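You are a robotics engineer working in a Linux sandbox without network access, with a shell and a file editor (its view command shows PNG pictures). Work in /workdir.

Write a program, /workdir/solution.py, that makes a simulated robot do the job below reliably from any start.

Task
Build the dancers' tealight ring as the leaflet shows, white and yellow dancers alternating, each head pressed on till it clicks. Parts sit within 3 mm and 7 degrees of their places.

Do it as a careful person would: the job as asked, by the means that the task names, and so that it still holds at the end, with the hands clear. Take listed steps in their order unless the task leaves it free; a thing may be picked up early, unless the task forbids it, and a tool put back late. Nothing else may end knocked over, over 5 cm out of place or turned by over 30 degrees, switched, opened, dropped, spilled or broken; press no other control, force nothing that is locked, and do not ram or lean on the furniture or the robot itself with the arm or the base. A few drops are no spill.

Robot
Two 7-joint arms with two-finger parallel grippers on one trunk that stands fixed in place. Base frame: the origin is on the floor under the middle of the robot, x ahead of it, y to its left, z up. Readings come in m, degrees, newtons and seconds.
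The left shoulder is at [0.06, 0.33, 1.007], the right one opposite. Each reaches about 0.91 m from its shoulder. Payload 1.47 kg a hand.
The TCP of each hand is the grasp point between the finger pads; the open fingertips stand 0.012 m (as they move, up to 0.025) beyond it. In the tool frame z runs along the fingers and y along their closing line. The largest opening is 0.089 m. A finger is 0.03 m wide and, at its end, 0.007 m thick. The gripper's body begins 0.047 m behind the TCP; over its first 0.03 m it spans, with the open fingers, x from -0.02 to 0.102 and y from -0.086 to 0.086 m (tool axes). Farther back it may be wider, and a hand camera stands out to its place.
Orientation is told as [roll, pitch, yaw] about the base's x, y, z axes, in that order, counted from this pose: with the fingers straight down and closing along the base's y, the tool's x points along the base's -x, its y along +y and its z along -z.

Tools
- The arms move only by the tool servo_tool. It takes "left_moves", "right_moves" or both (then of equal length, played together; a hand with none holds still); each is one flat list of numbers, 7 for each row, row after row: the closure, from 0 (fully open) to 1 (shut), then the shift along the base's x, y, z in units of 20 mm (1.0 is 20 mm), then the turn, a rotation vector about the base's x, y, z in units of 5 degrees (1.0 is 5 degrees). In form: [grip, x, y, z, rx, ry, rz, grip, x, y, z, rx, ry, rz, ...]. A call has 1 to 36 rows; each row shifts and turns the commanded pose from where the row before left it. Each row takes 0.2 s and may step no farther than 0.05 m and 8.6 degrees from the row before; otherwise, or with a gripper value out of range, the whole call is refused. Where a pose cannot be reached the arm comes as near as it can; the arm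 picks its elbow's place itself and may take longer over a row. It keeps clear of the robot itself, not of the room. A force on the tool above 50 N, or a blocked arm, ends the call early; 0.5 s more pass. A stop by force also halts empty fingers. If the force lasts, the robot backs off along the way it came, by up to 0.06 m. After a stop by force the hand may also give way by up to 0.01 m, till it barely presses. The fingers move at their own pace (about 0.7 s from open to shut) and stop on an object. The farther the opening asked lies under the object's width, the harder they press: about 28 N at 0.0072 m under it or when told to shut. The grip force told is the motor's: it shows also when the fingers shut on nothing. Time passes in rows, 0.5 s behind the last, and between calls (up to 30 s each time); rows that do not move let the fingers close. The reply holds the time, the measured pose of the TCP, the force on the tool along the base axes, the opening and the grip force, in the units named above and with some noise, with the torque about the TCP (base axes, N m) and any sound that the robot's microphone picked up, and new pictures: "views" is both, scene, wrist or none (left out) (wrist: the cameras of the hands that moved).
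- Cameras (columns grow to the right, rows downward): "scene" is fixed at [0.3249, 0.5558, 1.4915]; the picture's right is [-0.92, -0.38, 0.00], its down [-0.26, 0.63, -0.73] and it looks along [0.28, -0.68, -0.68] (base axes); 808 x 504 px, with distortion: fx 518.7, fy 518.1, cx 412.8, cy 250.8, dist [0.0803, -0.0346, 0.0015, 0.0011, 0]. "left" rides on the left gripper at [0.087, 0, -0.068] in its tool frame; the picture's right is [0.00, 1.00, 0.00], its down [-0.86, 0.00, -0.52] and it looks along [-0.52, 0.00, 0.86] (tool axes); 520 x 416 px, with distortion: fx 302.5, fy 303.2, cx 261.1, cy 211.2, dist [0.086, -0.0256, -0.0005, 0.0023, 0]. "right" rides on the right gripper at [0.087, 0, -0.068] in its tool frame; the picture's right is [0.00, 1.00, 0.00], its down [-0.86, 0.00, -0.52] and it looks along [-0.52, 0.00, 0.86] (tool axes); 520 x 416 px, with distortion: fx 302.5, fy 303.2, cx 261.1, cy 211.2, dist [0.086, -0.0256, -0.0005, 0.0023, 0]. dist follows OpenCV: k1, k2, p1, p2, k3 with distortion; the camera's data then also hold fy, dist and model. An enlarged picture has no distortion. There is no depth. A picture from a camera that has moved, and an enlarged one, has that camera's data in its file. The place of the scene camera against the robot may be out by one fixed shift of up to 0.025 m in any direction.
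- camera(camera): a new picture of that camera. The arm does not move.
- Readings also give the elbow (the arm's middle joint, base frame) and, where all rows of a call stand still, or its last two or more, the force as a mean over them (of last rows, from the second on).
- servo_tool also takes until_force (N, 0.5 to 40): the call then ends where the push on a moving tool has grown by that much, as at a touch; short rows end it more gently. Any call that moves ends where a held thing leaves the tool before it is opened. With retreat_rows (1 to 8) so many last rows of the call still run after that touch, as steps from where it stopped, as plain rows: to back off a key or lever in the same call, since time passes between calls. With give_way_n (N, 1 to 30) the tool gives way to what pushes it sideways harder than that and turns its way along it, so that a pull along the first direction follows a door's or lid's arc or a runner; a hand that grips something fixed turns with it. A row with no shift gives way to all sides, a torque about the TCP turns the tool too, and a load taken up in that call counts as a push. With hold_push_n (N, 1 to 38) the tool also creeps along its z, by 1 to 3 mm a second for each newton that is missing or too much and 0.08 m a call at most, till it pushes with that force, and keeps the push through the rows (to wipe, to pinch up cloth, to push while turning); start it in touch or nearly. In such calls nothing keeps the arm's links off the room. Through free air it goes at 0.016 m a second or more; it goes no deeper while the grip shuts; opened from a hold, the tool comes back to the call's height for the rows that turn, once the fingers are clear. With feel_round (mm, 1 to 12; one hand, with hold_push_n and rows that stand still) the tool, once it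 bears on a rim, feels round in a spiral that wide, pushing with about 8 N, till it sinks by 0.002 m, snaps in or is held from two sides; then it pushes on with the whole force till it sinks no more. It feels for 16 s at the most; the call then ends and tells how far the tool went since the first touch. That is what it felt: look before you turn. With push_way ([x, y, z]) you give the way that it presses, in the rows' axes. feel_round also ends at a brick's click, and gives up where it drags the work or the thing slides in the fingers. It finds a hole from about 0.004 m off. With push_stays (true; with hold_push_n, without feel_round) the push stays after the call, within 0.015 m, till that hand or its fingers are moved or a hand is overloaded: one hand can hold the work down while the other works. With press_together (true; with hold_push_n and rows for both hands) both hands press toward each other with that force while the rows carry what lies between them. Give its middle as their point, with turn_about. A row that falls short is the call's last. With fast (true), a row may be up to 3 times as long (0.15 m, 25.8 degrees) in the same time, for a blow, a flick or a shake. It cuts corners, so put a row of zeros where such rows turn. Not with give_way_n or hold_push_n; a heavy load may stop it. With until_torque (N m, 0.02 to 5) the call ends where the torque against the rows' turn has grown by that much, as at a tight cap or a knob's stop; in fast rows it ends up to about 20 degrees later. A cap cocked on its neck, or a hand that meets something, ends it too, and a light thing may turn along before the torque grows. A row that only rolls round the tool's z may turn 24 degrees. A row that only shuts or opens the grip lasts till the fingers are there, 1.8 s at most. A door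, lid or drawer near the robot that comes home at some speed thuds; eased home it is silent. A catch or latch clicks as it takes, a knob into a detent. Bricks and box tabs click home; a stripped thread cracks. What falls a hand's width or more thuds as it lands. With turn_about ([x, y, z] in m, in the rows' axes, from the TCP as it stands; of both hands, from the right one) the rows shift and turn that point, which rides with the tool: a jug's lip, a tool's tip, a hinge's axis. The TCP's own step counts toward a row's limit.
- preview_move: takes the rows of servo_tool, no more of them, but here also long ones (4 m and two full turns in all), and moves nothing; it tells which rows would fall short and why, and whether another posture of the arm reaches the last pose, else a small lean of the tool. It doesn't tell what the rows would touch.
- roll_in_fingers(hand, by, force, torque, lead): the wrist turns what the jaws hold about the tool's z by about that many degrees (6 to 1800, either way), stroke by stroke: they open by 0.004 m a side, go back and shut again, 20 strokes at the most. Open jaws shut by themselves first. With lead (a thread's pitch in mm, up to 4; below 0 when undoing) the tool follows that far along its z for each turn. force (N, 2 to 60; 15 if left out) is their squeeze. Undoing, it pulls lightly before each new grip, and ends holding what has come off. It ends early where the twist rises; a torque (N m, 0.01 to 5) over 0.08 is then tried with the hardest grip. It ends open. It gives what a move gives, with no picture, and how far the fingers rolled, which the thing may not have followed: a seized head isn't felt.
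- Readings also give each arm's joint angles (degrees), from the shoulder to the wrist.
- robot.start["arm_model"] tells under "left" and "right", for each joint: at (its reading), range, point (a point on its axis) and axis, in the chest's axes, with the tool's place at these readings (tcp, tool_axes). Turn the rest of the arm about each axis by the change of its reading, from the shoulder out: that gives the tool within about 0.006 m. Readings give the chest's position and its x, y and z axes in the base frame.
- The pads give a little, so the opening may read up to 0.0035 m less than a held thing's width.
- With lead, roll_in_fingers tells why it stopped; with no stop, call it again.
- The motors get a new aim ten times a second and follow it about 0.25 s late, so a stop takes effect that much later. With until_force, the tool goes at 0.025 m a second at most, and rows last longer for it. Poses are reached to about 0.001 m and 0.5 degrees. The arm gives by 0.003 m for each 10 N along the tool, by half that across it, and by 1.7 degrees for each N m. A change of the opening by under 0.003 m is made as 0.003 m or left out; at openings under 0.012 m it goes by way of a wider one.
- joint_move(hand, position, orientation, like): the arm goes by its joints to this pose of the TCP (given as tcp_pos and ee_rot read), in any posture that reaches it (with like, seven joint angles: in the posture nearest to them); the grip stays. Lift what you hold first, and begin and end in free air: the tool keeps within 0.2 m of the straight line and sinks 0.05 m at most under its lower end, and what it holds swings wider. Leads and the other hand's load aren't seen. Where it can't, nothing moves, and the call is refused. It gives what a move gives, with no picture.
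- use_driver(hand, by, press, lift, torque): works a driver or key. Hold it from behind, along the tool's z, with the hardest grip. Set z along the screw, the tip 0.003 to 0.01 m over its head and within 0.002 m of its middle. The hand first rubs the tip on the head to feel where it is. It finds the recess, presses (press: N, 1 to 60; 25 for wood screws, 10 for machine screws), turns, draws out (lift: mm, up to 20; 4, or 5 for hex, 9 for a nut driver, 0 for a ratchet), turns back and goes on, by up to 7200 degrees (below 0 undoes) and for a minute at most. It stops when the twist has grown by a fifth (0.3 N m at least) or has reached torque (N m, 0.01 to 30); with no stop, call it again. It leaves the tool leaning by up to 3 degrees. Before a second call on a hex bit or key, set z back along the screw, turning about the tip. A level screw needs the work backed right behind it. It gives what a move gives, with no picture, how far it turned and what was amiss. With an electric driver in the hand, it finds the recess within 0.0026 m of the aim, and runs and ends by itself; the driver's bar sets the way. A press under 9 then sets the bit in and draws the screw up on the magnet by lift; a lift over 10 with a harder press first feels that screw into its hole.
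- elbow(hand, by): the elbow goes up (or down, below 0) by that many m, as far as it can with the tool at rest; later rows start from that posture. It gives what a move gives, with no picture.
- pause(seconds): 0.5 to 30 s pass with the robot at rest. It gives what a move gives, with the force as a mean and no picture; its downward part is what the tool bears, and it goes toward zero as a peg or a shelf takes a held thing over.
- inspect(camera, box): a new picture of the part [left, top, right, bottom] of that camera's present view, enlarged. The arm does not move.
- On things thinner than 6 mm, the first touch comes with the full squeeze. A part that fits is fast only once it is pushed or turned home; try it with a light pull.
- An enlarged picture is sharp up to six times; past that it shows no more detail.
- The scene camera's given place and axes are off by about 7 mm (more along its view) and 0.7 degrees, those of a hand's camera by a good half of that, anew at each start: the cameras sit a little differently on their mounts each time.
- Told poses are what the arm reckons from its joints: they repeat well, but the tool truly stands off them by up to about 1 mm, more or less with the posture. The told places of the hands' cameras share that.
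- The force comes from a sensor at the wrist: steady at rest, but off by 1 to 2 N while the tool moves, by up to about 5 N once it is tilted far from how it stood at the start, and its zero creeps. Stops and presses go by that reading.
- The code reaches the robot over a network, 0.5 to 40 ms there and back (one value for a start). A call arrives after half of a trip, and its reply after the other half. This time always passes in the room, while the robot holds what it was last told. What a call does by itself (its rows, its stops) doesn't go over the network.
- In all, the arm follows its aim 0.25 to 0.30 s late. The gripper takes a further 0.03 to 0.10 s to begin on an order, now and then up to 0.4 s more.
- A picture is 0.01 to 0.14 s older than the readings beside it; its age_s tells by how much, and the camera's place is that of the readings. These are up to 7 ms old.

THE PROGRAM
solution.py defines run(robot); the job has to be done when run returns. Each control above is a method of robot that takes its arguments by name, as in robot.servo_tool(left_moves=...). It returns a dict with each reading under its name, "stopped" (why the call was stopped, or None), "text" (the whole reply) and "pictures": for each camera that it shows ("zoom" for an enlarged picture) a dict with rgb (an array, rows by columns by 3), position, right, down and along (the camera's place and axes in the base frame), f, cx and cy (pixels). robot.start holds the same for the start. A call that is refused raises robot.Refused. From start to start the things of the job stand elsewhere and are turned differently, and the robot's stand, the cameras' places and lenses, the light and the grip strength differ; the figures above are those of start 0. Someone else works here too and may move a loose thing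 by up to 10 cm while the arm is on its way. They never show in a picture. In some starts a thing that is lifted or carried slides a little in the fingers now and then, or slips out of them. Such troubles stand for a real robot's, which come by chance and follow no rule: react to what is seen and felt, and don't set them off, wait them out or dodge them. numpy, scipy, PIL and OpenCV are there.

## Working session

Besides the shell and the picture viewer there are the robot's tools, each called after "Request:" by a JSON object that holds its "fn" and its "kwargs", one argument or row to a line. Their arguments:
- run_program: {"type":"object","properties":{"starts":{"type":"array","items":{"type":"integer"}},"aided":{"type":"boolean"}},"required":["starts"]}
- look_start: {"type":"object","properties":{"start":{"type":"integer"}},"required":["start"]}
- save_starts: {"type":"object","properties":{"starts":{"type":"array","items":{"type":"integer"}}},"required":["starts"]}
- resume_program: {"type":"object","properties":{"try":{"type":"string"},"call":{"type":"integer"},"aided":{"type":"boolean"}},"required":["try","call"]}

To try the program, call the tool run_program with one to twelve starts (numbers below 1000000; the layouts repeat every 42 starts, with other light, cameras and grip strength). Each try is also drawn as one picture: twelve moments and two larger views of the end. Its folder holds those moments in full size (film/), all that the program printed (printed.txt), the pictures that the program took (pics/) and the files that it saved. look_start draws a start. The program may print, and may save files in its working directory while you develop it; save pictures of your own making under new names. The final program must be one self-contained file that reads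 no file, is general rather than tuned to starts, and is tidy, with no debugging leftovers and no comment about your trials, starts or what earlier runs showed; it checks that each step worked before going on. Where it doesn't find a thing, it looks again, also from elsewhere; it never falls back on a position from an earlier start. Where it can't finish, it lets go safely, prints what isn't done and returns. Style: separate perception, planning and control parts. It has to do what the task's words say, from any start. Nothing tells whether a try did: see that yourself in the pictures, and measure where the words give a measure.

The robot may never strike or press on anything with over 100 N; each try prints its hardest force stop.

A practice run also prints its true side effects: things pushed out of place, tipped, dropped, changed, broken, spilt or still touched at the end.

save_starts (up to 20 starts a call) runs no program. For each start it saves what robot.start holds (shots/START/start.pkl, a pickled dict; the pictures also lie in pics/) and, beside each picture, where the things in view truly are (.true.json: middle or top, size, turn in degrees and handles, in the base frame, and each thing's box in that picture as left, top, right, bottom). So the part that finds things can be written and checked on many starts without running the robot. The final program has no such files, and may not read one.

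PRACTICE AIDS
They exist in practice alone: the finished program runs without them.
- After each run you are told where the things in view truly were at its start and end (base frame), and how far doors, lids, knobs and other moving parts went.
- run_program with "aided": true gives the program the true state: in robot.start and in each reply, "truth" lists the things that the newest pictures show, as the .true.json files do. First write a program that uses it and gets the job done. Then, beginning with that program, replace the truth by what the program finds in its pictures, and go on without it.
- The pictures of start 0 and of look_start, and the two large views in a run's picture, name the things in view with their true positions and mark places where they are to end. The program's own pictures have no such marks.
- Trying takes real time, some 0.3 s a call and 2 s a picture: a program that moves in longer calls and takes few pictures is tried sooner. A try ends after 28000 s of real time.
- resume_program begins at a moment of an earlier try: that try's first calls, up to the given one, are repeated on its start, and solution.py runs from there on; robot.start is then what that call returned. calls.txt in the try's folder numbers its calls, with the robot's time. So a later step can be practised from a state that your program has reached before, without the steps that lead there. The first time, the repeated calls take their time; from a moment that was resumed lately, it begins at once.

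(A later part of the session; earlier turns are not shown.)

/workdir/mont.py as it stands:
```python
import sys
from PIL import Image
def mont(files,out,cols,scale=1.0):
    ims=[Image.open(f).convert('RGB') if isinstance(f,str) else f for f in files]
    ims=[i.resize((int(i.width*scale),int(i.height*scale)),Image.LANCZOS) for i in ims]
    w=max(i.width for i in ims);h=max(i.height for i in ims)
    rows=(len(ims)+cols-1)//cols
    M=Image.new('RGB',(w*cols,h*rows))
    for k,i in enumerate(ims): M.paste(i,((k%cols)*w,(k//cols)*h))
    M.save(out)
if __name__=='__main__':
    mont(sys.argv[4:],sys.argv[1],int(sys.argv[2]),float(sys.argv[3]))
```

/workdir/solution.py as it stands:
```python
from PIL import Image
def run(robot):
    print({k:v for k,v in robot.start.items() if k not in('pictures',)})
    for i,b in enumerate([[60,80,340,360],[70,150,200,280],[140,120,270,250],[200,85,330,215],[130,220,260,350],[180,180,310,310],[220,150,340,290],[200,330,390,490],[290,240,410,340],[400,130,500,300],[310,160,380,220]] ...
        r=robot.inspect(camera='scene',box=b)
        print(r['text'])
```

View /workdir/pics/m1.png

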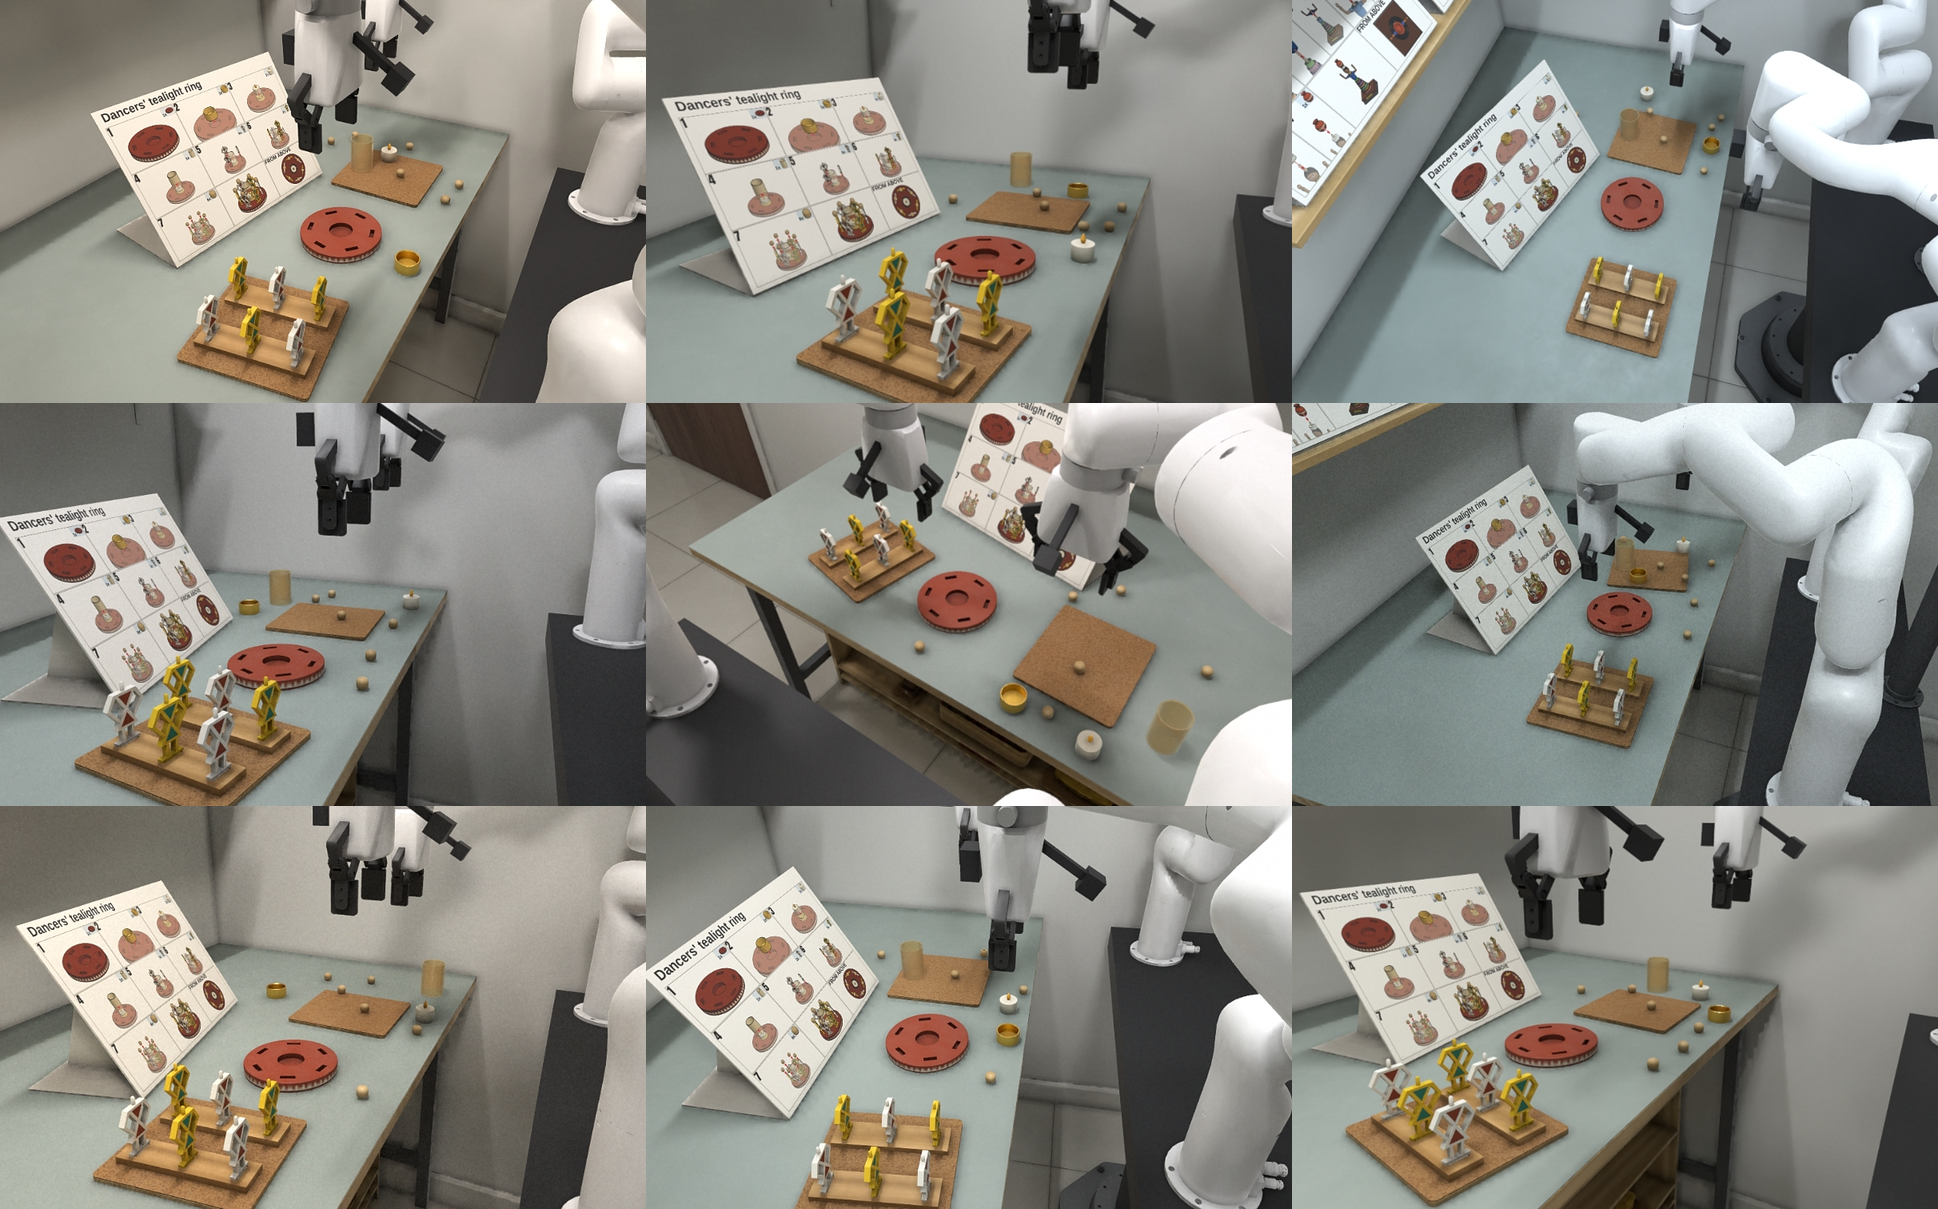

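View /workdir/pics/m2.png

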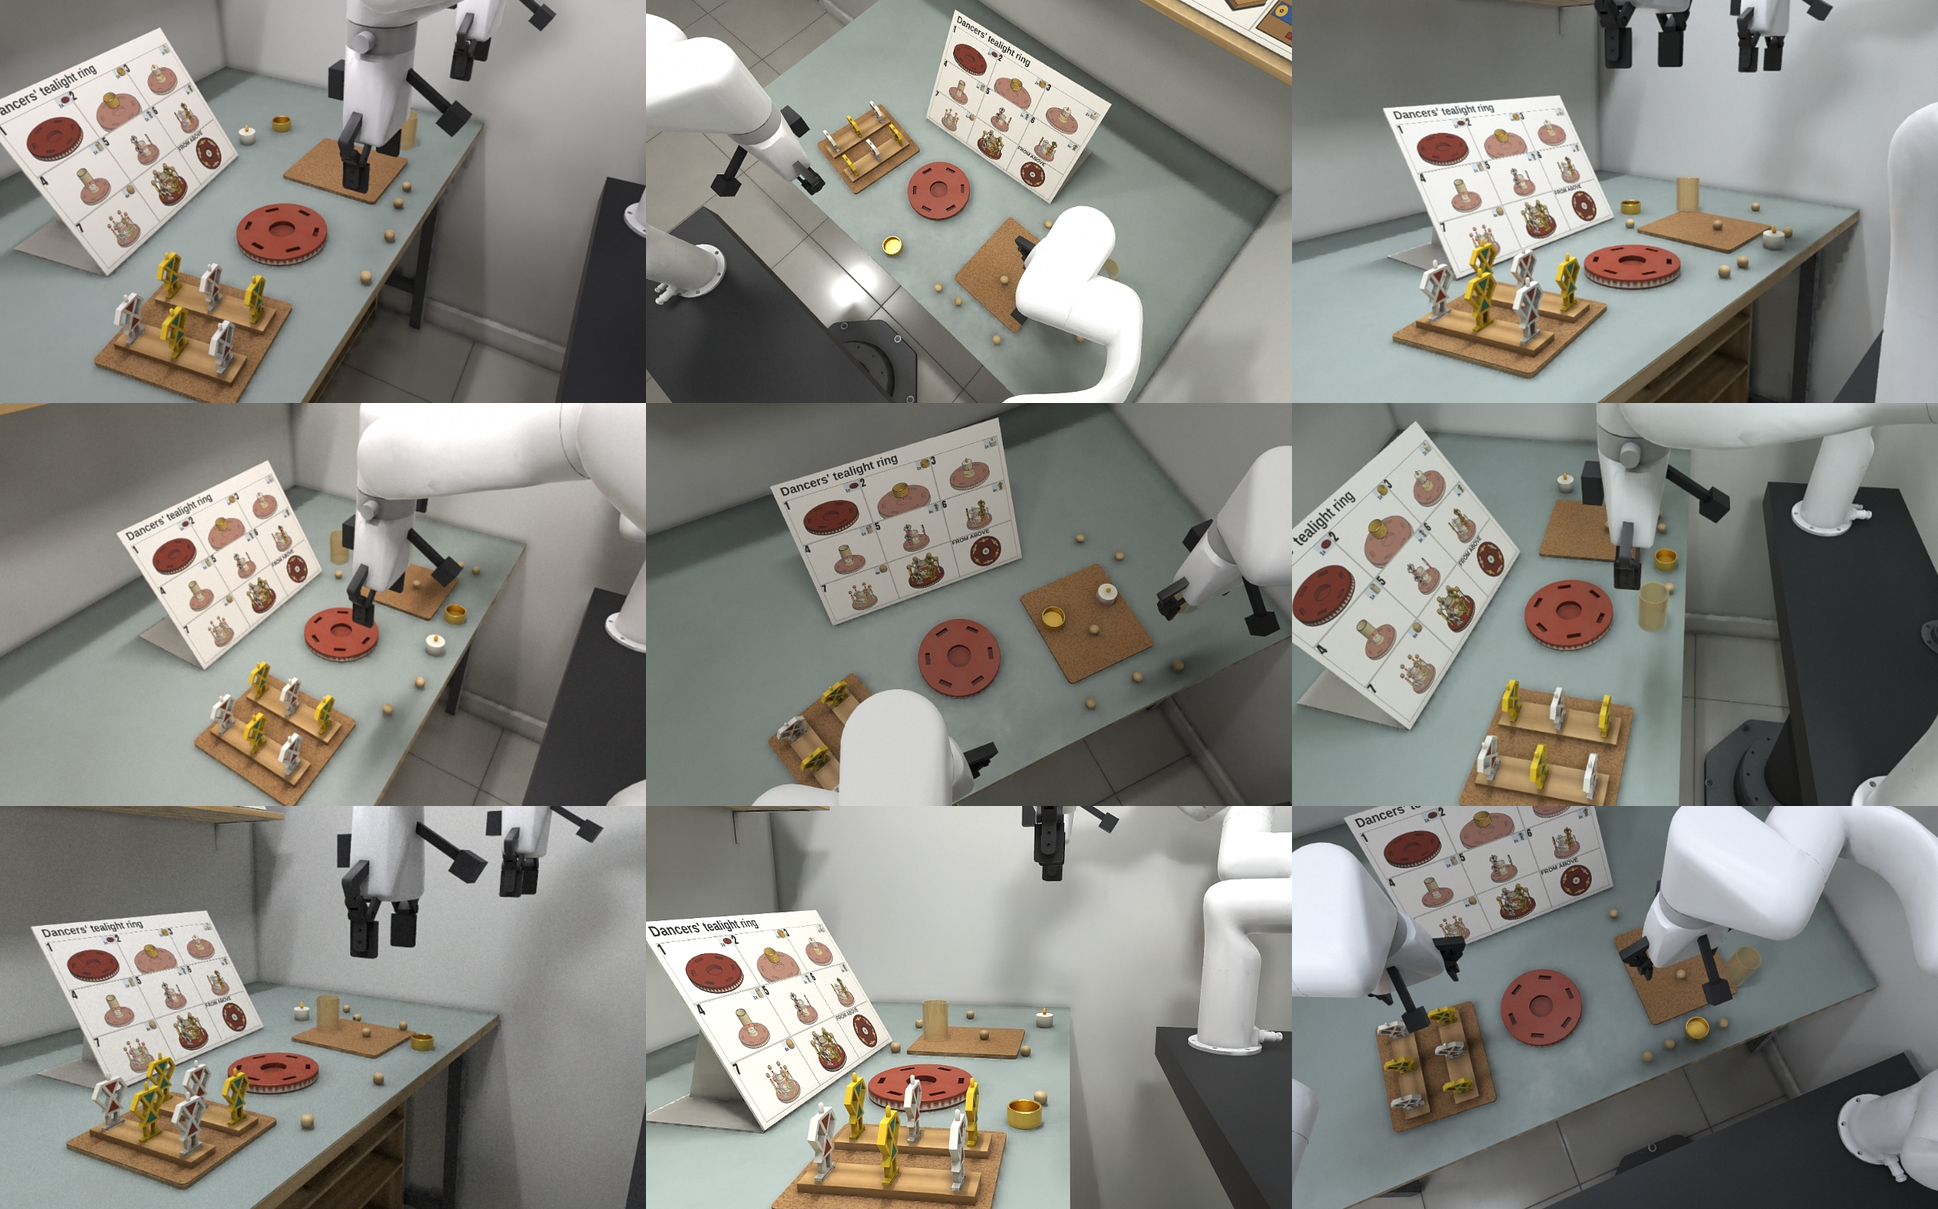

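```bash
cd /workdir; python3 - <<'E'
import json,pickle
import numpy as np
for i in range(20):
    T={}
    for c in('scene','left','right'):
        for t in json.load(open(f'shots/{i}/pics/000_{c}.true.json'))['things']:
            T[(t['name'],tuple(t['centre']))]=t
    for t in T.values():
        if t['tilt'] or t['name']=='board of dancers': print(i,t)
s=pickle.load(open(f'shots/3/start.pkl','rb'))
print(s.keys()); print({k:v for k,v in s['pictures']['left'].items() if k!='rgb'})
for i in range(20):
    s=pickle.load(open(f'shots/{i}/start.pkl','rb'))
    p=s['pictures']['left'];q=s['pictures']['right']
    print(i,p['f'],p['cx'],p['cy'],p.get('dist'),q['f'],p['rgb'].shape,s['pictures']['scene']['rgb'].shape,s['pictures']['scene']['f'],s['left_ee_rot'],s['right_ee_rot'])
E
cat > lib0.py <<'E'
import numpy as np, cv2, pickle
from scipy.spatial.transform import Rotation as Rot
R0=np.diag([-1.,1.,-1.])
def rpy2R(e): return Rot.from_euler('xyz',e,degrees=True).as_matrix()@R0
def ori(yaw=0,pitch=0,roll=0): return rpy2R([roll,pitch,yaw])
class Arm:
    def __init__(s,robot,h):
        s.robot=robot;s.h=h;s.grip=0.;s.take(robot.start)
    def take(s,r):
        s.r=r;s.p=np.array(r[s.h+'_tcp_pos']);s.R=rpy2R(r[s.h+'_ee_rot']);s.w=r[s.h+'_gripper_width'];s.F=np.array(r[s.h+'_wrist_force'])
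    def move(s,p=None,R=None,grip=None,step=0.04,still=0,**kw):
        p=s.p if p is None else np.array(p,float);R=s.R if R is None else R
        if grip is not None:s.grip=grip
        d=p-s.p;rv=np.degrees(Rot.from_matrix(R@s.R.T).as_rotvec())
        n=int(max(1,np.ceil(np.linalg.norm(d)/step),np.ceil(np.linalg.norm(rv)/8.)))
        rows=[[s.grip,*(d/n/0.02),*(rv/n/5)]]*n+[[s.grip,0,0,0,0,0,0]]*still
        kw.setdefault('views','none')
        while rows:
            r=s.robot.servo_tool(**{s.h+'_moves':[float(v) for x in rows[:36] for v in x]},**kw);rows=rows[36:]
            s.take(r)
            if r['stopped']:print('STOP',r['stopped']);break
        print(s.h,'err',np.round((s.p-p)*1000,1),np.round(np.degrees(Rot.from_matrix(R@s.R.T).as_rotvec()),1),'w',s.w,'F',s.F,r[s.h+'_joint angles'])
        return r
def find(truth,name): return [t for t in truth if t['name']==name]
E
cat lib0.py > solution.py; cat >> solution.py <<'E'
def run(robot):
    T=robot.start['truth']
    L=Arm(robot,'left');Rr=Arm(robot,'right')
    # leaflet
    disc=np.array(find(T,'slotted disc')[0]['centre'])
    Rr.move([0.4,-0.35,1.05])
    r=L.move(disc+[0.0,0.0,0.25],ori(0,-25),views='wrist');print(r['text'])
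    for b in ([100,100,420,360],[0,100,260,310],[260,100,520,310],[0,206,260,416],[260,206,520,416]):
        robot.inspect(camera='left',box=b)
    L.move(disc+[0.0,0.0,0.10],ori(0,0),views='wrist')
    robot.inspect(camera='left',box=[130,100,390,310])
    L.move(disc+[0.04,0.0,0.12],ori(0,30),views='wrist')
    robot.inspect(camera='left',box=[130,100,390,310])
    ds=find(T,'dancer');d=np.array(min(ds,key=lambda t:t['centre'][0]-t['centre'][1])['centre'])
    L.move(d+[-0.06,0,0.2],ori(0,0))
    L.move(d+[-0.07,0,0.08],ori(0,-35),views='wrist')
    robot.inspect(camera='left',box=[130,100,390,310])
    L.move([0.35,0.35,1.05],ori(0,0))
    for t in T:
        if t['name'] in('brass holder','battery tealight','clear tube shade') or (t['name']=='bead head' and (t['tilt'] or t['centre'][2]>0.755)):
            c=np.array(t['centre']);print(t)
            Rr.move([c[0],c[1],0.95],ori(0,0))
            Rr.move([c[0],c[1],t['foot_top_z'][1]+0.03],ori(0,0),views='wrist')
            robot.inspect(camera='right',box=[170,120,350,264])
            Rr.move([c[0],c[1],0.95],ori(0,0))
E
```

```text
1 {'name': 'bead head', 'centre': [0.349, -0.193, 0.749], 'size': [0.019, 0.019, 0.019], 'yaw': -91.0, 'tilt': 90, 'foot_top_z': [0.736, 0.762]}
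2 {'name': 'bead head', 'centre': [0.427, -0.116, 0.749], 'size': [0.019, 0.019, 0.019], 'yaw': -91.0, 'tilt': 90, 'foot_top_z': [0.736, 0.762], 'box': [260, 88, 278, 109]}
6 {'name': 'battery tealight', 'centre': [0.45, -0.395, 0.767], 'size': [0.038, 0.038, 0.045], 'yaw': -28.0, 'tilt': 16, 'foot_top_z': [0.738, 0.795], 'box': [149, 111, 195, 155]}
6 {'name': 'bead head', 'centre': [0.631, -0.388, 0.749], 'size': [0.019, 0.019, 0.019], 'yaw': 3.0, 'tilt': 90, 'foot_top_z': [0.736, 0.762], 'box': [191, 250, 205, 264]}
8 {'name': 'bead head', 'centre': [0.483, -0.248, 0.749], 'size': [0.019, 0.019, 0.019], 'yaw': 11.0, 'tilt': 180, 'foot_top_z': [0.74, 0.759], 'box': [134, 103, 153, 121]}
10 {'name': 'board of dancers', 'centre': [0.633, 0.278, 0.749], 'size': [0.19, 0.21, 0.018], 'yaw': -83.0, 'tilt': 0, 'foot_top_z': [0.74, 0.758], 'box': [496, 229, 532, 323]}
12 {'name': 'clear tube shade', 'centre': [0.655, -0.285, 0.782], 'size': [0.053, 0.053, 0.075], 'yaw': 59.0, 'tilt': 10, 'foot_top_z': [0.738, 0.825], 'box': [150, 230, 202, 290]}
16 {'name': 'bead head', 'centre': [0.768, -0.287, 0.749], 'size': [0.019, 0.019, 0.019], 'yaw': 167.0, 'tilt': 90, 'foot_top_z': [0.736, 0.762], 'box': [163, 317, 175, 329]}
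17 {'name': 'bead head', 'centre': [0.683, -0.382, 0.749], 'size': [0.019, 0.019, 0.019], 'yaw': 57.0, 'tilt': 180, 'foot_top_z': [0.74, 0.759], 'box': [182, 279, 194, 292]}
18 {'name': 'clear tube shade', 'centre': [0.432, -0.238, 0.783], 'size': [0.053, 0.053, 0.075], 'yaw': -94.0, 'tilt': 16, 'foot_top_z': [0.74, 0.827], 'box': [53, 117, 139, 182]}
dict_keys(['stopped', 'text', 'clock', 'left_tcp_pos', 'left_ee_rot', 'left_wrist_force', 'left_torque', 'left_gripper_width', 'left_grasp_force', 'left_joint angles', 'left_elbow', 'right_tcp_pos', 'right_ee_rot', 'right_wrist_force', 'right_torque', 'right_gripper_width', 'right_grasp_force', 'right_joint angles', 'right_elbow', 'chest position', 'chest axes', 'pictures', 'arm_model'])
{'position': array([0.2817, 0.1346, 1.1434]), 'right': array([-1.0e-04,  1.0e+00,  1.6e-03]), 'down': array([ 8.552e-01, -8.000e-04,  5.183e-01]), 'along': array([ 0.5183,  0.0014, -0.8552]), 'f': 302.5, 'cx': 261.1, 'cy': 211.2, 'fy': 303.2, 'dist': array([ 0.086 , -0.0256, -0.0005,  0.0023,  0.    ]), 'model': 'radial', 'age_s': 0.022}
0 302.5 261.1 211.2 [ 0.086  -0.0256 -0.0005  0.0023  0.    ] 302.5 (416, 520, 3) (504, 808, 3) 518.7 [0.0, 0.0, 0.1] [0.0, -0.1, -0.2]
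1 302.5 261.1 211.2 [ 0.086  -0.0256 -0.0005  0.0023  0.    ] 302.5 (416, 520, 3) (504, 808, 3) 609.6 [0.0, 0.0, 0.0] [0.0, 0.0, 0.1]
2 302.5 261.1 211.2 [ 0.086  -0.0256 -0.0005  0.0023  0.    ] 302.5 (416, 520, 3) (504, 808, 3) 670.2 [0.0, 0.0, 0.0] [0.1, -0.3, -0.1]
3 302.5 261.1 211.2 [ 0.086  -0.0256 -0.0005  0.0023  0.    ] 302.5 (416, 520, 3) (504, 808, 3) 670.2 [0.0, -0.1, 0.0] [0.0, 0.1, 0.1]
4 302.5 261.1 211.2 [ 0.086  -0.0256 -0.0005  0.0023  0.    ] 302.5 (416, 520, 3) (504, 808, 3) 670.2 [0.0, 0.0, 0.1] [0.0, 0.0, 0.1]
5 302.5 261.1 211.2 [ 0.086  -0.0256 -0.0005  0.0023  0.    ] 302.5 (416, 520, 3) (504, 808, 3) 648.0 [0.0, 0.0, 0.0] [0.2, 0.1, 0.1]
6 302.5 261.1 211.2 [ 0.086  -0.0256 -0.0005  0.0023  0.    ] 302.5 (416, 520, 3) (504, 808, 3) 670.2 [0.1, 0.0, 0.1] [0.0, 0.0, 0.0]
7 302.5 261.1 211.2 [ 0.086  -0.0256 -0.0005  0.0023  0.    ] 302.5 (416, 520, 3) (504, 808, 3) 670.2 [0.0, 0.1, 0.1] [0.0, 0.0, 0.0]
8 302.5 261.1 211.2 [ 0.086  -0.0256 -0.0005  0.0023  0.    ] 302.5 (416, 520, 3) (504, 808, 3) 620.1 [0.0, 0.1, 0.2] [-0.1, 0.0, 0.1]
9 302.5 261.1 211.2 [ 0.086  -0.0256 -0.0005  0.0023  0.    ] 302.5 (416, 520, 3) (504, 808, 3) 670.2 [0.0, -0.1, 0.0] [0.0, 0.0, 0.0]
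10 302.5 261.1 211.2 [ 0.086  -0.0256 -0.0005  0.0023  0.    ] 302.5 (416, 520, 3) (504, 808, 3) 670.2 [0.0, 0.0, 0.1] [0.0, 0.0, 0.0]
11 302.5 261.1 211.2 [ 0.086  -0.0256 -0.0005  0.0023  0.    ] 302.5 (416, 520, 3) (504, 808, 3) 525.4 [0.0, 0.0, 0.0] [-0.2, -0.1, 0.2]
12 302.5 261.1 211.2 [ 0.086  -0.0256 -0.0005  0.0023  0.    ] 302.5 (416, 520, 3) (504, 808, 3) 670.2 [0.0, 0.0, 0.1] [0.0, -0.1, -0.1]
13 302.5 261.1 211.2 [ 0.086  -0.0256 -0.0005  0.0023  0.    ] 302.5 (416, 520, 3) (504, 808, 3) 580.2 [0.1, 0.0, 0.0] [0.0, 0.0, 0.1]
14 302.5 261.1 211.2 [ 0.086  -0.0256 -0.0005  0.0023  0.    ] 302.5 (416, 520, 3) (504, 808, 3) 655.5 [0.0, 0.0, 0.0] [0.0, -0.1, 0.0]
15 302.5 261.1 211.2 [ 0.086  -0.0256 -0.0005  0.0023  0.    ] 302.5 (416, 520, 3) (504, 808, 3) 625.2 [0.0, 0.0, -0.1] [0.0, 0.0, 0.0]
16 302.5 261.1 211.2 [ 0.086  -0.0256 -0.0005  0.0023  0.    ] 302.5 (416, 520, 3) (504, 808, 3) 670.2 [-0.1, 0.0, 0.1] [0.0, 0.0, 0.0]
17 302.5 261.1 211.2 [ 0.086  -0.0256 -0.0005  0.0023  0.    ] 302.5 (416, 520, 3) (504, 808, 3) 670.2 [0.1, 0.1, 0.0] [0.0, -0.1, 0.0]
18 302.5 261.1 211.2 [ 0.086  -0.0256 -0.0005  0.0023  0.    ] 302.5 (416, 520, 3) (504, 808, 3) 662.9 [-0.1, 0.0, 0.1] [-0.1, 0.1, 0.1]
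19 302.5 261.1 211.2 [ 0.086  -0.0256 -0.0005  0.0023  0.    ] 302.5 (416, 520, 3) (504, 808, 3) 590.8 [-0.1, 0.0, 0.0] [0.0, 0.0, 0.0]
```

Request:
{"fn": "run_program", "kwargs": {
  "starts": [1],
  "aided": true
}}

```text
start 1: the program ran to its end; ended at 37 s after 35 calls; force stops 0; side effects: none; picture: runs/003_start1/film.png
truly, at the start (base frame, m): slotted disc middle [0.492, 0.018, 0.749], turned -73.0 degrees; dancer middle [0.405, 0.316, 0.791], turned -81.0 degrees; dancer middle [0.474, 0.327, 0.791], turned -81.0 degrees; dancer middle [0.543, 0.338, 0.791], turned -81.0 degrees; dancer middle [0.558, 0.249, 0.791], turned -81.0 degrees; dancer middle [0.489, 0.238, 0.791], turned -81.0 degrees; dancer middle [0.42, 0.227, 0.791], turned -81.0 degrees; brass holder middle [0.345, 0.04, 0.752], turned 33.0 degrees; battery tealight middle [0.527, -0.3, 0.77], turned -89.0 degrees; clear tube shade middle [0.572, -0.238, 0.785], turned -89.0 degrees; bead head middle [0.349, -0.193, 0.749], turned -91.0 degrees; bead head middle [0.699, -0.319, 0.749], turned -121.0 degrees; bead head middle [0.658, -0.378, 0.749], turned -146.0 degrees; bead head middle [0.341, -0.267, 0.749], turned 2.0 degrees; bead head middle [0.472, -0.238, 0.757], turned -89.0 degrees; bead head middle [0.506, -0.387, 0.749], turned -143.0 degrees
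truly, at the end (base frame, m): slotted disc middle [0.492, 0.018, 0.749], turned -73.0 degrees; dancer middle [0.405, 0.316, 0.791], turned -81.0 degrees; dancer middle [0.474, 0.327, 0.791], turned -81.0 degrees; dancer middle [0.543, 0.338, 0.791], turned -81.0 degrees; dancer middle [0.558, 0.249, 0.791], turned -81.0 degrees; dancer middle [0.489, 0.238, 0.791], turned -81.0 degrees; dancer middle [0.42, 0.227, 0.791], turned -81.0 degrees; brass holder middle [0.345, 0.04, 0.752], turned 33.0 degrees; battery tealight middle [0.527, -0.3, 0.77], turned -89.0 degrees; clear tube shade middle [0.572, -0.238, 0.785], turned -89.0 degrees; bead head middle [0.349, -0.193, 0.749], turned -91.0 degrees; bead head middle [0.699, -0.319, 0.749], turned -121.0 degrees; bead head middle [0.658, -0.378, 0.749], turned -146.0 degrees; bead head middle [0.341, -0.267, 0.749], turned 2.0 degrees; bead head middle [0.472, -0.238, 0.757], turned -89.0 degrees; bead head middle [0.506, -0.387, 0.749], turned -143.0 degrees
 0.764]}
right err [-0.1  0.2 -0.2] [ 0.1  0.1 -0.1] w 0.0887 F [ 0.2 -0.1  0.6] [-80.0, -0.8, 132.2, 119.2, 0.5, 60.3, -128.0]
right err [0.6 0.  0. ] [ 0.2  0.  -0.1] w 0.0887 F [ 0.1  0.3 -0.6] [-90.0, -20.0, 142.4, 128.1, 19.7, 37.6, -141.8]
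right err [-0.3 -0.1 -0.3] [-0.1 -0.2 -0.1] w 0.0887 F [ 0.  -0.2 -0.4] [-79.2, -0.8, 131.4, 119.2, 1.0, 60.3, -128.4]
{'name': 'battery tealight', 'centre': [0.527, -0.3, 0.77], 'size': [0.038, 0.038, 0.045], 'yaw': -89.0, 'tilt': 0, 'foot_top_z': [0.748, 0.793]}
right err [-1.   0.5  0.3] [-0.2  0.3 -0. ] w 0.0887 F [0.2 0.1 0.1] [-81.1, 4.3, 86.1, 119.4, -4.8, 60.1, -172.6]
right err [ 0.7 -0.6 -0.4] [-0.1 -0.4  0.1] w 0.0887 F [ 0.3  0.5 -0.3] [-54.6, 24.3, 60.0, 126.1, -29.7, 45.6, -155.0]
right err [ 0.2 -0.7 -0.4] [0.2 0.3 0.1] w 0.0887 F [ 0.4 -0.5 -0.1] [-81.4, 10.9, 88.6, 119.0, -12.8, 61.0, -166.5]
{'name': 'clear tube shade', 'centre': [0.572, -0.238, 0.785], 'size': [0.053, 0.053, 0.075], 'yaw': -89.0, 'tilt': 0, 'foot_top_z': [0.748, 0.823]}
right err [-0.4  0.1  0.4] [-0.2 -0.2  0. ] w 0.0887 F [-0.1  0.1  0.6] [-50.3, 24.7, 69.8, 106.0, -24.9, 67.2, -152.2]
right err [-0.2  0.9 -0.5] [ 0.3 -0.2 -0. ] w 0.0887 F [-0.1  0.1  0. ] [-43.3, 32.1, 60.3, 112.5, -34.2, 55.8, -146.2]
right err [ 0.6 -1.   0.6] [0.  0.4 0.2] w 0.0887 F [ 0.4 -0.6 -0.1] [-50.1, 23.7, 69.0, 106.3, -24.3, 66.4, -152.5]
{'name': 'bead head', 'centre': [0.349, -0.193, 0.749], 'size': [0.019, 0.019, 0.019], 'yaw': -91.0, 'tilt': 90, 'foot_top_z': [0.736, 0.762]}
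STOP stopped in row 6 (right hand): the arm was blocked (forearm on something outside); the commanded pose is now the measured one
right err [11.8 -1.6 -0.2] [ 0.2  0.4 -0.2] w 0.0887 F [ 0.2 -0.1  0.2] [-106.8, 37.2, 137.3, 144.1, -26.8, 67.3, -132.3]
right err [-0.3 -0.6 -0.1] [ 0.2 -0.3  0.1] w 0.0887 F [-0.1 -0.1  0.2] [-96.2, 14.4, 117.0, 158.2, -25.4, 31.4, -136.3]
right err [0.  1.2 0. ] [0.  0.5 0.2] w 0.0887 F [ 0.3 -0.1  0.4] [-107.4, 39.3, 138.9, 145.8, -26.9, 67.8, -130.6]
{'name': 'bead head', 'centre': [0.472, -0.238, 0.757], 'size': [0.019, 0.019, 0.019], 'yaw': -89.0, 'tilt': 0, 'foot_top_z': [0.748, 0.767]}
right err [ 0.7 -1.1  0.2] [-0.3 -0.3 -0.3] w 0.0887 F [ 0.2 -0.2  0.7] [-95.9, 20.7, 113.8, 127.4, -20.8, 63.1, -151.2]
right err [-0.8  0.5 -0.3] [ 0.1 -0.1 -0. ] w 0.0887 F [ 0.  -0.4  0.1] [-53.8, 21.3, 65.3, 137.1, -32.3, 38.4, -143.7]
right err [-0.2  0.6 -0.1] [0.  0.4 0.1] w 0.0887 F [0.1 0.4 0.6] [-95.5, 21.8, 114.0, 128.0, -22.5, 62.8, -149.2]
```

```bash
cd /workdir; head -c 3500 runs/003_start1/printed.txt; cd runs/003_start1; ls pics | grep png | tr '\n' ' '; cat calls.txt | head -20; python3 ../../mont.py ../../pics/a.png 3 1 $(ls pics/*.png | sed -n 4,9p);  python3 ../../mont.py ../../pics/b.png 3 1 $(ls pics/*.png | sed -n 10,15p); python3 ../../mont.py ../../pics/c.png 4 0.9 $(ls pics/*.png | sed -n 16,27p)
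```

```text
STOP stopped in row 5 (right hand): the arm was blocked (forearm on something outside); the commanded pose is now the measured one
right err [ 73.2  20.5 -26.2] [ 0.2  0.6 -0.2] w 0.0887 F [ 0.  -0.2 -0.1] [-106.1, 31.5, 120.0, 119.9, -27.9, 78.1, -156.3]
left err [-0.3 -0.1 -0.7] [-0.1 -0.1 -0. ] w 0.0887 F [ 0.  -0.1  0.5] [42.7, -1.6, -1.8, 120.4, -23.4, 44.4, -124.6]
clock: 3.9
left_tcp_pos: [0.4917, 0.0179, 0.9983]
left_ee_rot: [0.1, -24.9, 0.0]
left_wrist_force: [0.0, -0.1, 0.5]
left_torque: [0.01, 0.03, -0.01]
left_gripper_width: 0.0887
left_grasp_force: 0.1
left_joint angles: [42.7, -1.6, -1.8, 120.4, -23.4, 44.4, -124.6]
left_elbow: [0.094, 0.3009, 1.3009]
right_tcp_pos: [0.4733, -0.3297, 1.0239]
right_ee_rot: [-0.2, -0.7, 0.3]
right_wrist_force: [0.2, -0.2, 0.1]
right_torque: [0.03, 0.02, -0.01]
right_gripper_width: 0.0887
right_grasp_force: 0.0
right_joint angles: [-106.1, 31.6, 120.0, 119.9, -28.0, 78.1, -156.3]
right_elbow: [0.067, -0.4691, 1.2701]
left joints allow a turn about the tool's z of: [50.0, -300.0]
chest position: [-0.0001, -0.0001, 1.0071]
chest axes: [[1.0, -0.0001, 0.0], [0.0001, 1.0, 0.0], [0.0, 0.0, 1.0]]
stops so far: 1
left err [ 1.1 -0.5  1.4] [ 0.1 -0.2  0.3] w 0.0887 F [-0.1 -0.1 -0.1] [35.7, 20.0, 0.1, 111.2, 0.2, 48.8, -144.7]
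left err [-0.8 -0.1 -1.2] [-0.1  0.3 -0.3] w 0.0887 F [ 0.  -0.1 -0.7] [26.6, 48.4, 1.8, 61.9, 12.2, 96.2, -153.3]
left err [0.1 0.  0.2] [0.1 0.1 0. ] w 0.0887 F [0.  0.  0.3] [17.3, -39.3, -11.7, 146.1, -7.7, 72.6, -169.5]
left err [ 1.6 -0.4 20. ] [ 0.1 -5.9 -0.1] w 0.0887 F [0.1 0.4 0.6] [31.4, -74.6, -44.3, 181.0, -64.1, 50.4, -138.3]
left err [ 0.1  0.2 -0.1] [-0.3  0.2  0.1] w 0.0887 F [0.4 0.1 0.1] [54.0, -52.1, -37.0, 134.1, -28.7, 91.3, -151.7]
{'name': 'brass holder', 'centre': [0.345, 0.04, 0.752], 'size': [0.046, 0.046, 0.024], 'yaw': 33.0, 'tilt': 0, 'foot_top_z': [0.74, 0.764]}
right err [-0.1  0.2 -0.2] [ 0.1  0.1 -0.1] w 0.0887 F [ 0.2 -0.1  0.6] [-80.0, -0.8, 132.2, 119.2, 0.5, 60.3, -128.0]
right err [0.6 0.  0. ] [ 0.2  0.  -0.1] w 0.0887 F [ 0.1  0.3 -0.6] [-90.0, -20.0, 142.4, 128.1, 19.7, 37.6, -141.8]
right err [-0.3 -0.1 -0.3] [-0.1 -0.2 -0.1] w 0.0887 F [ 0.  -0.2 -0.4] [-79.2, -0.8, 131.4, 119.2, 1.0, 60.3, -128.4]
{'name': 'battery tealight', 'centre': [0.527, -0.3, 0.77], 'size': [0.038, 0.038, 0.045], 'yaw': -89.0, 'tilt': 0, 'foot_top_z': [0.748, 0.793]}
right err [-1.   0.5  0.3] [-0.2  0.3 -0. ] w 0.0887 F [0.2 0.1 0.1] [-81.1, 4.3, 86.1, 119.4, -4.8, 60.1, -172.6]
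right err [ 0.7 -0.6 -0.4] [-0.1 -0.4  0.1] w 0.0887 F [ 0.3  0.5 -0.3] [-54.6, 24.3, 60.0, 126.1, -29.7, 45.6, -155.0]
right err [ 0.2 -0.7 -0.4] [0.2 0.3 0.1] w 0.0887 F [ 0.4 -0.5 -0.1] [-81.4, 10.9, 88.6, 119.0, -12.8, 61.0, -166.5]
{'name': 'clear tube shade', 'centre': [0.572, -0.238, 0.785], 'size': [0.053, 0.053, 0.075], 'yaw': -89.0, 'tilt': 0, 'foot_top_z': [0.748, 0.823]}
right err [-0.4  0.1  0.4] [-0.2 -0.2  0. ] w 0.0887 F [-0.1  0.1  0.6] [-50.3, 24.7, 69.8, 106.0, -24.9, 67.2, -152.2]
right err [-0.2  0.9 -0.5] [ 0.3 -0.2 -0. ] w 0.0887 F [-0.1  0.1  0. ] [-43.3, 32.1, 60.3, 112.5, -34.2, 55.8, -146.2]
right err [ 0.6 -1.   0.6] [0.  0.4 0.2] w 0.0887 F [ 0.4 -0.6 -0.1] [-50.1, 23.7, 69.0, 106.3, -24.3, 66.4, -152.5]
{'name': 'bead head', 'centre': [0.349, -0.193, 0.749], 'size': [0.019, 0.019, 0.019], 'yaw': -91.0, 'tilt': 90, 'foot_top_z': [0.736, 0.762]}
STOP stopped in row 6 (right hand): the arm was blocked (forearm on something outside); the commanded pose is now000_left.png 000_right.png 000_scene.png 002_left.png 003_zoom.png 004_zoom.png 005_zoom.png 006_zoom.png 007_zoom.png 008_left.png 010_zoom.png 011_left.png 012_zoom.png 014_left.png 016_zoom.png 019_right.png 021_zoom.png 024_right.png 026_zoom.png 029_right.png 030_zoom.png 034_right.png 035_zoom.png 038_right.png 040_zoom.png 1 2.2 s servo_tool
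2 3.9 s servo_tool
3 3.9 s inspect
4 4.0 s inspect
5 4.0 s inspect
6 4.0 s inspect
7 4.1 s inspect
8 5.4 s servo_tool
9 5.5 s inspect
10 7.0 s servo_tool
11 7.0 s inspect
12 9.7 s servo_tool
13 11.4 s servo_tool
14 11.4 s inspect
15 13.0 s servo_tool
16 15.8 s servo_tool
17 17.1 s servo_tool
18 17.2 s inspect
19 18.7 s servo_tool
20 21.5 s servo_tool
```

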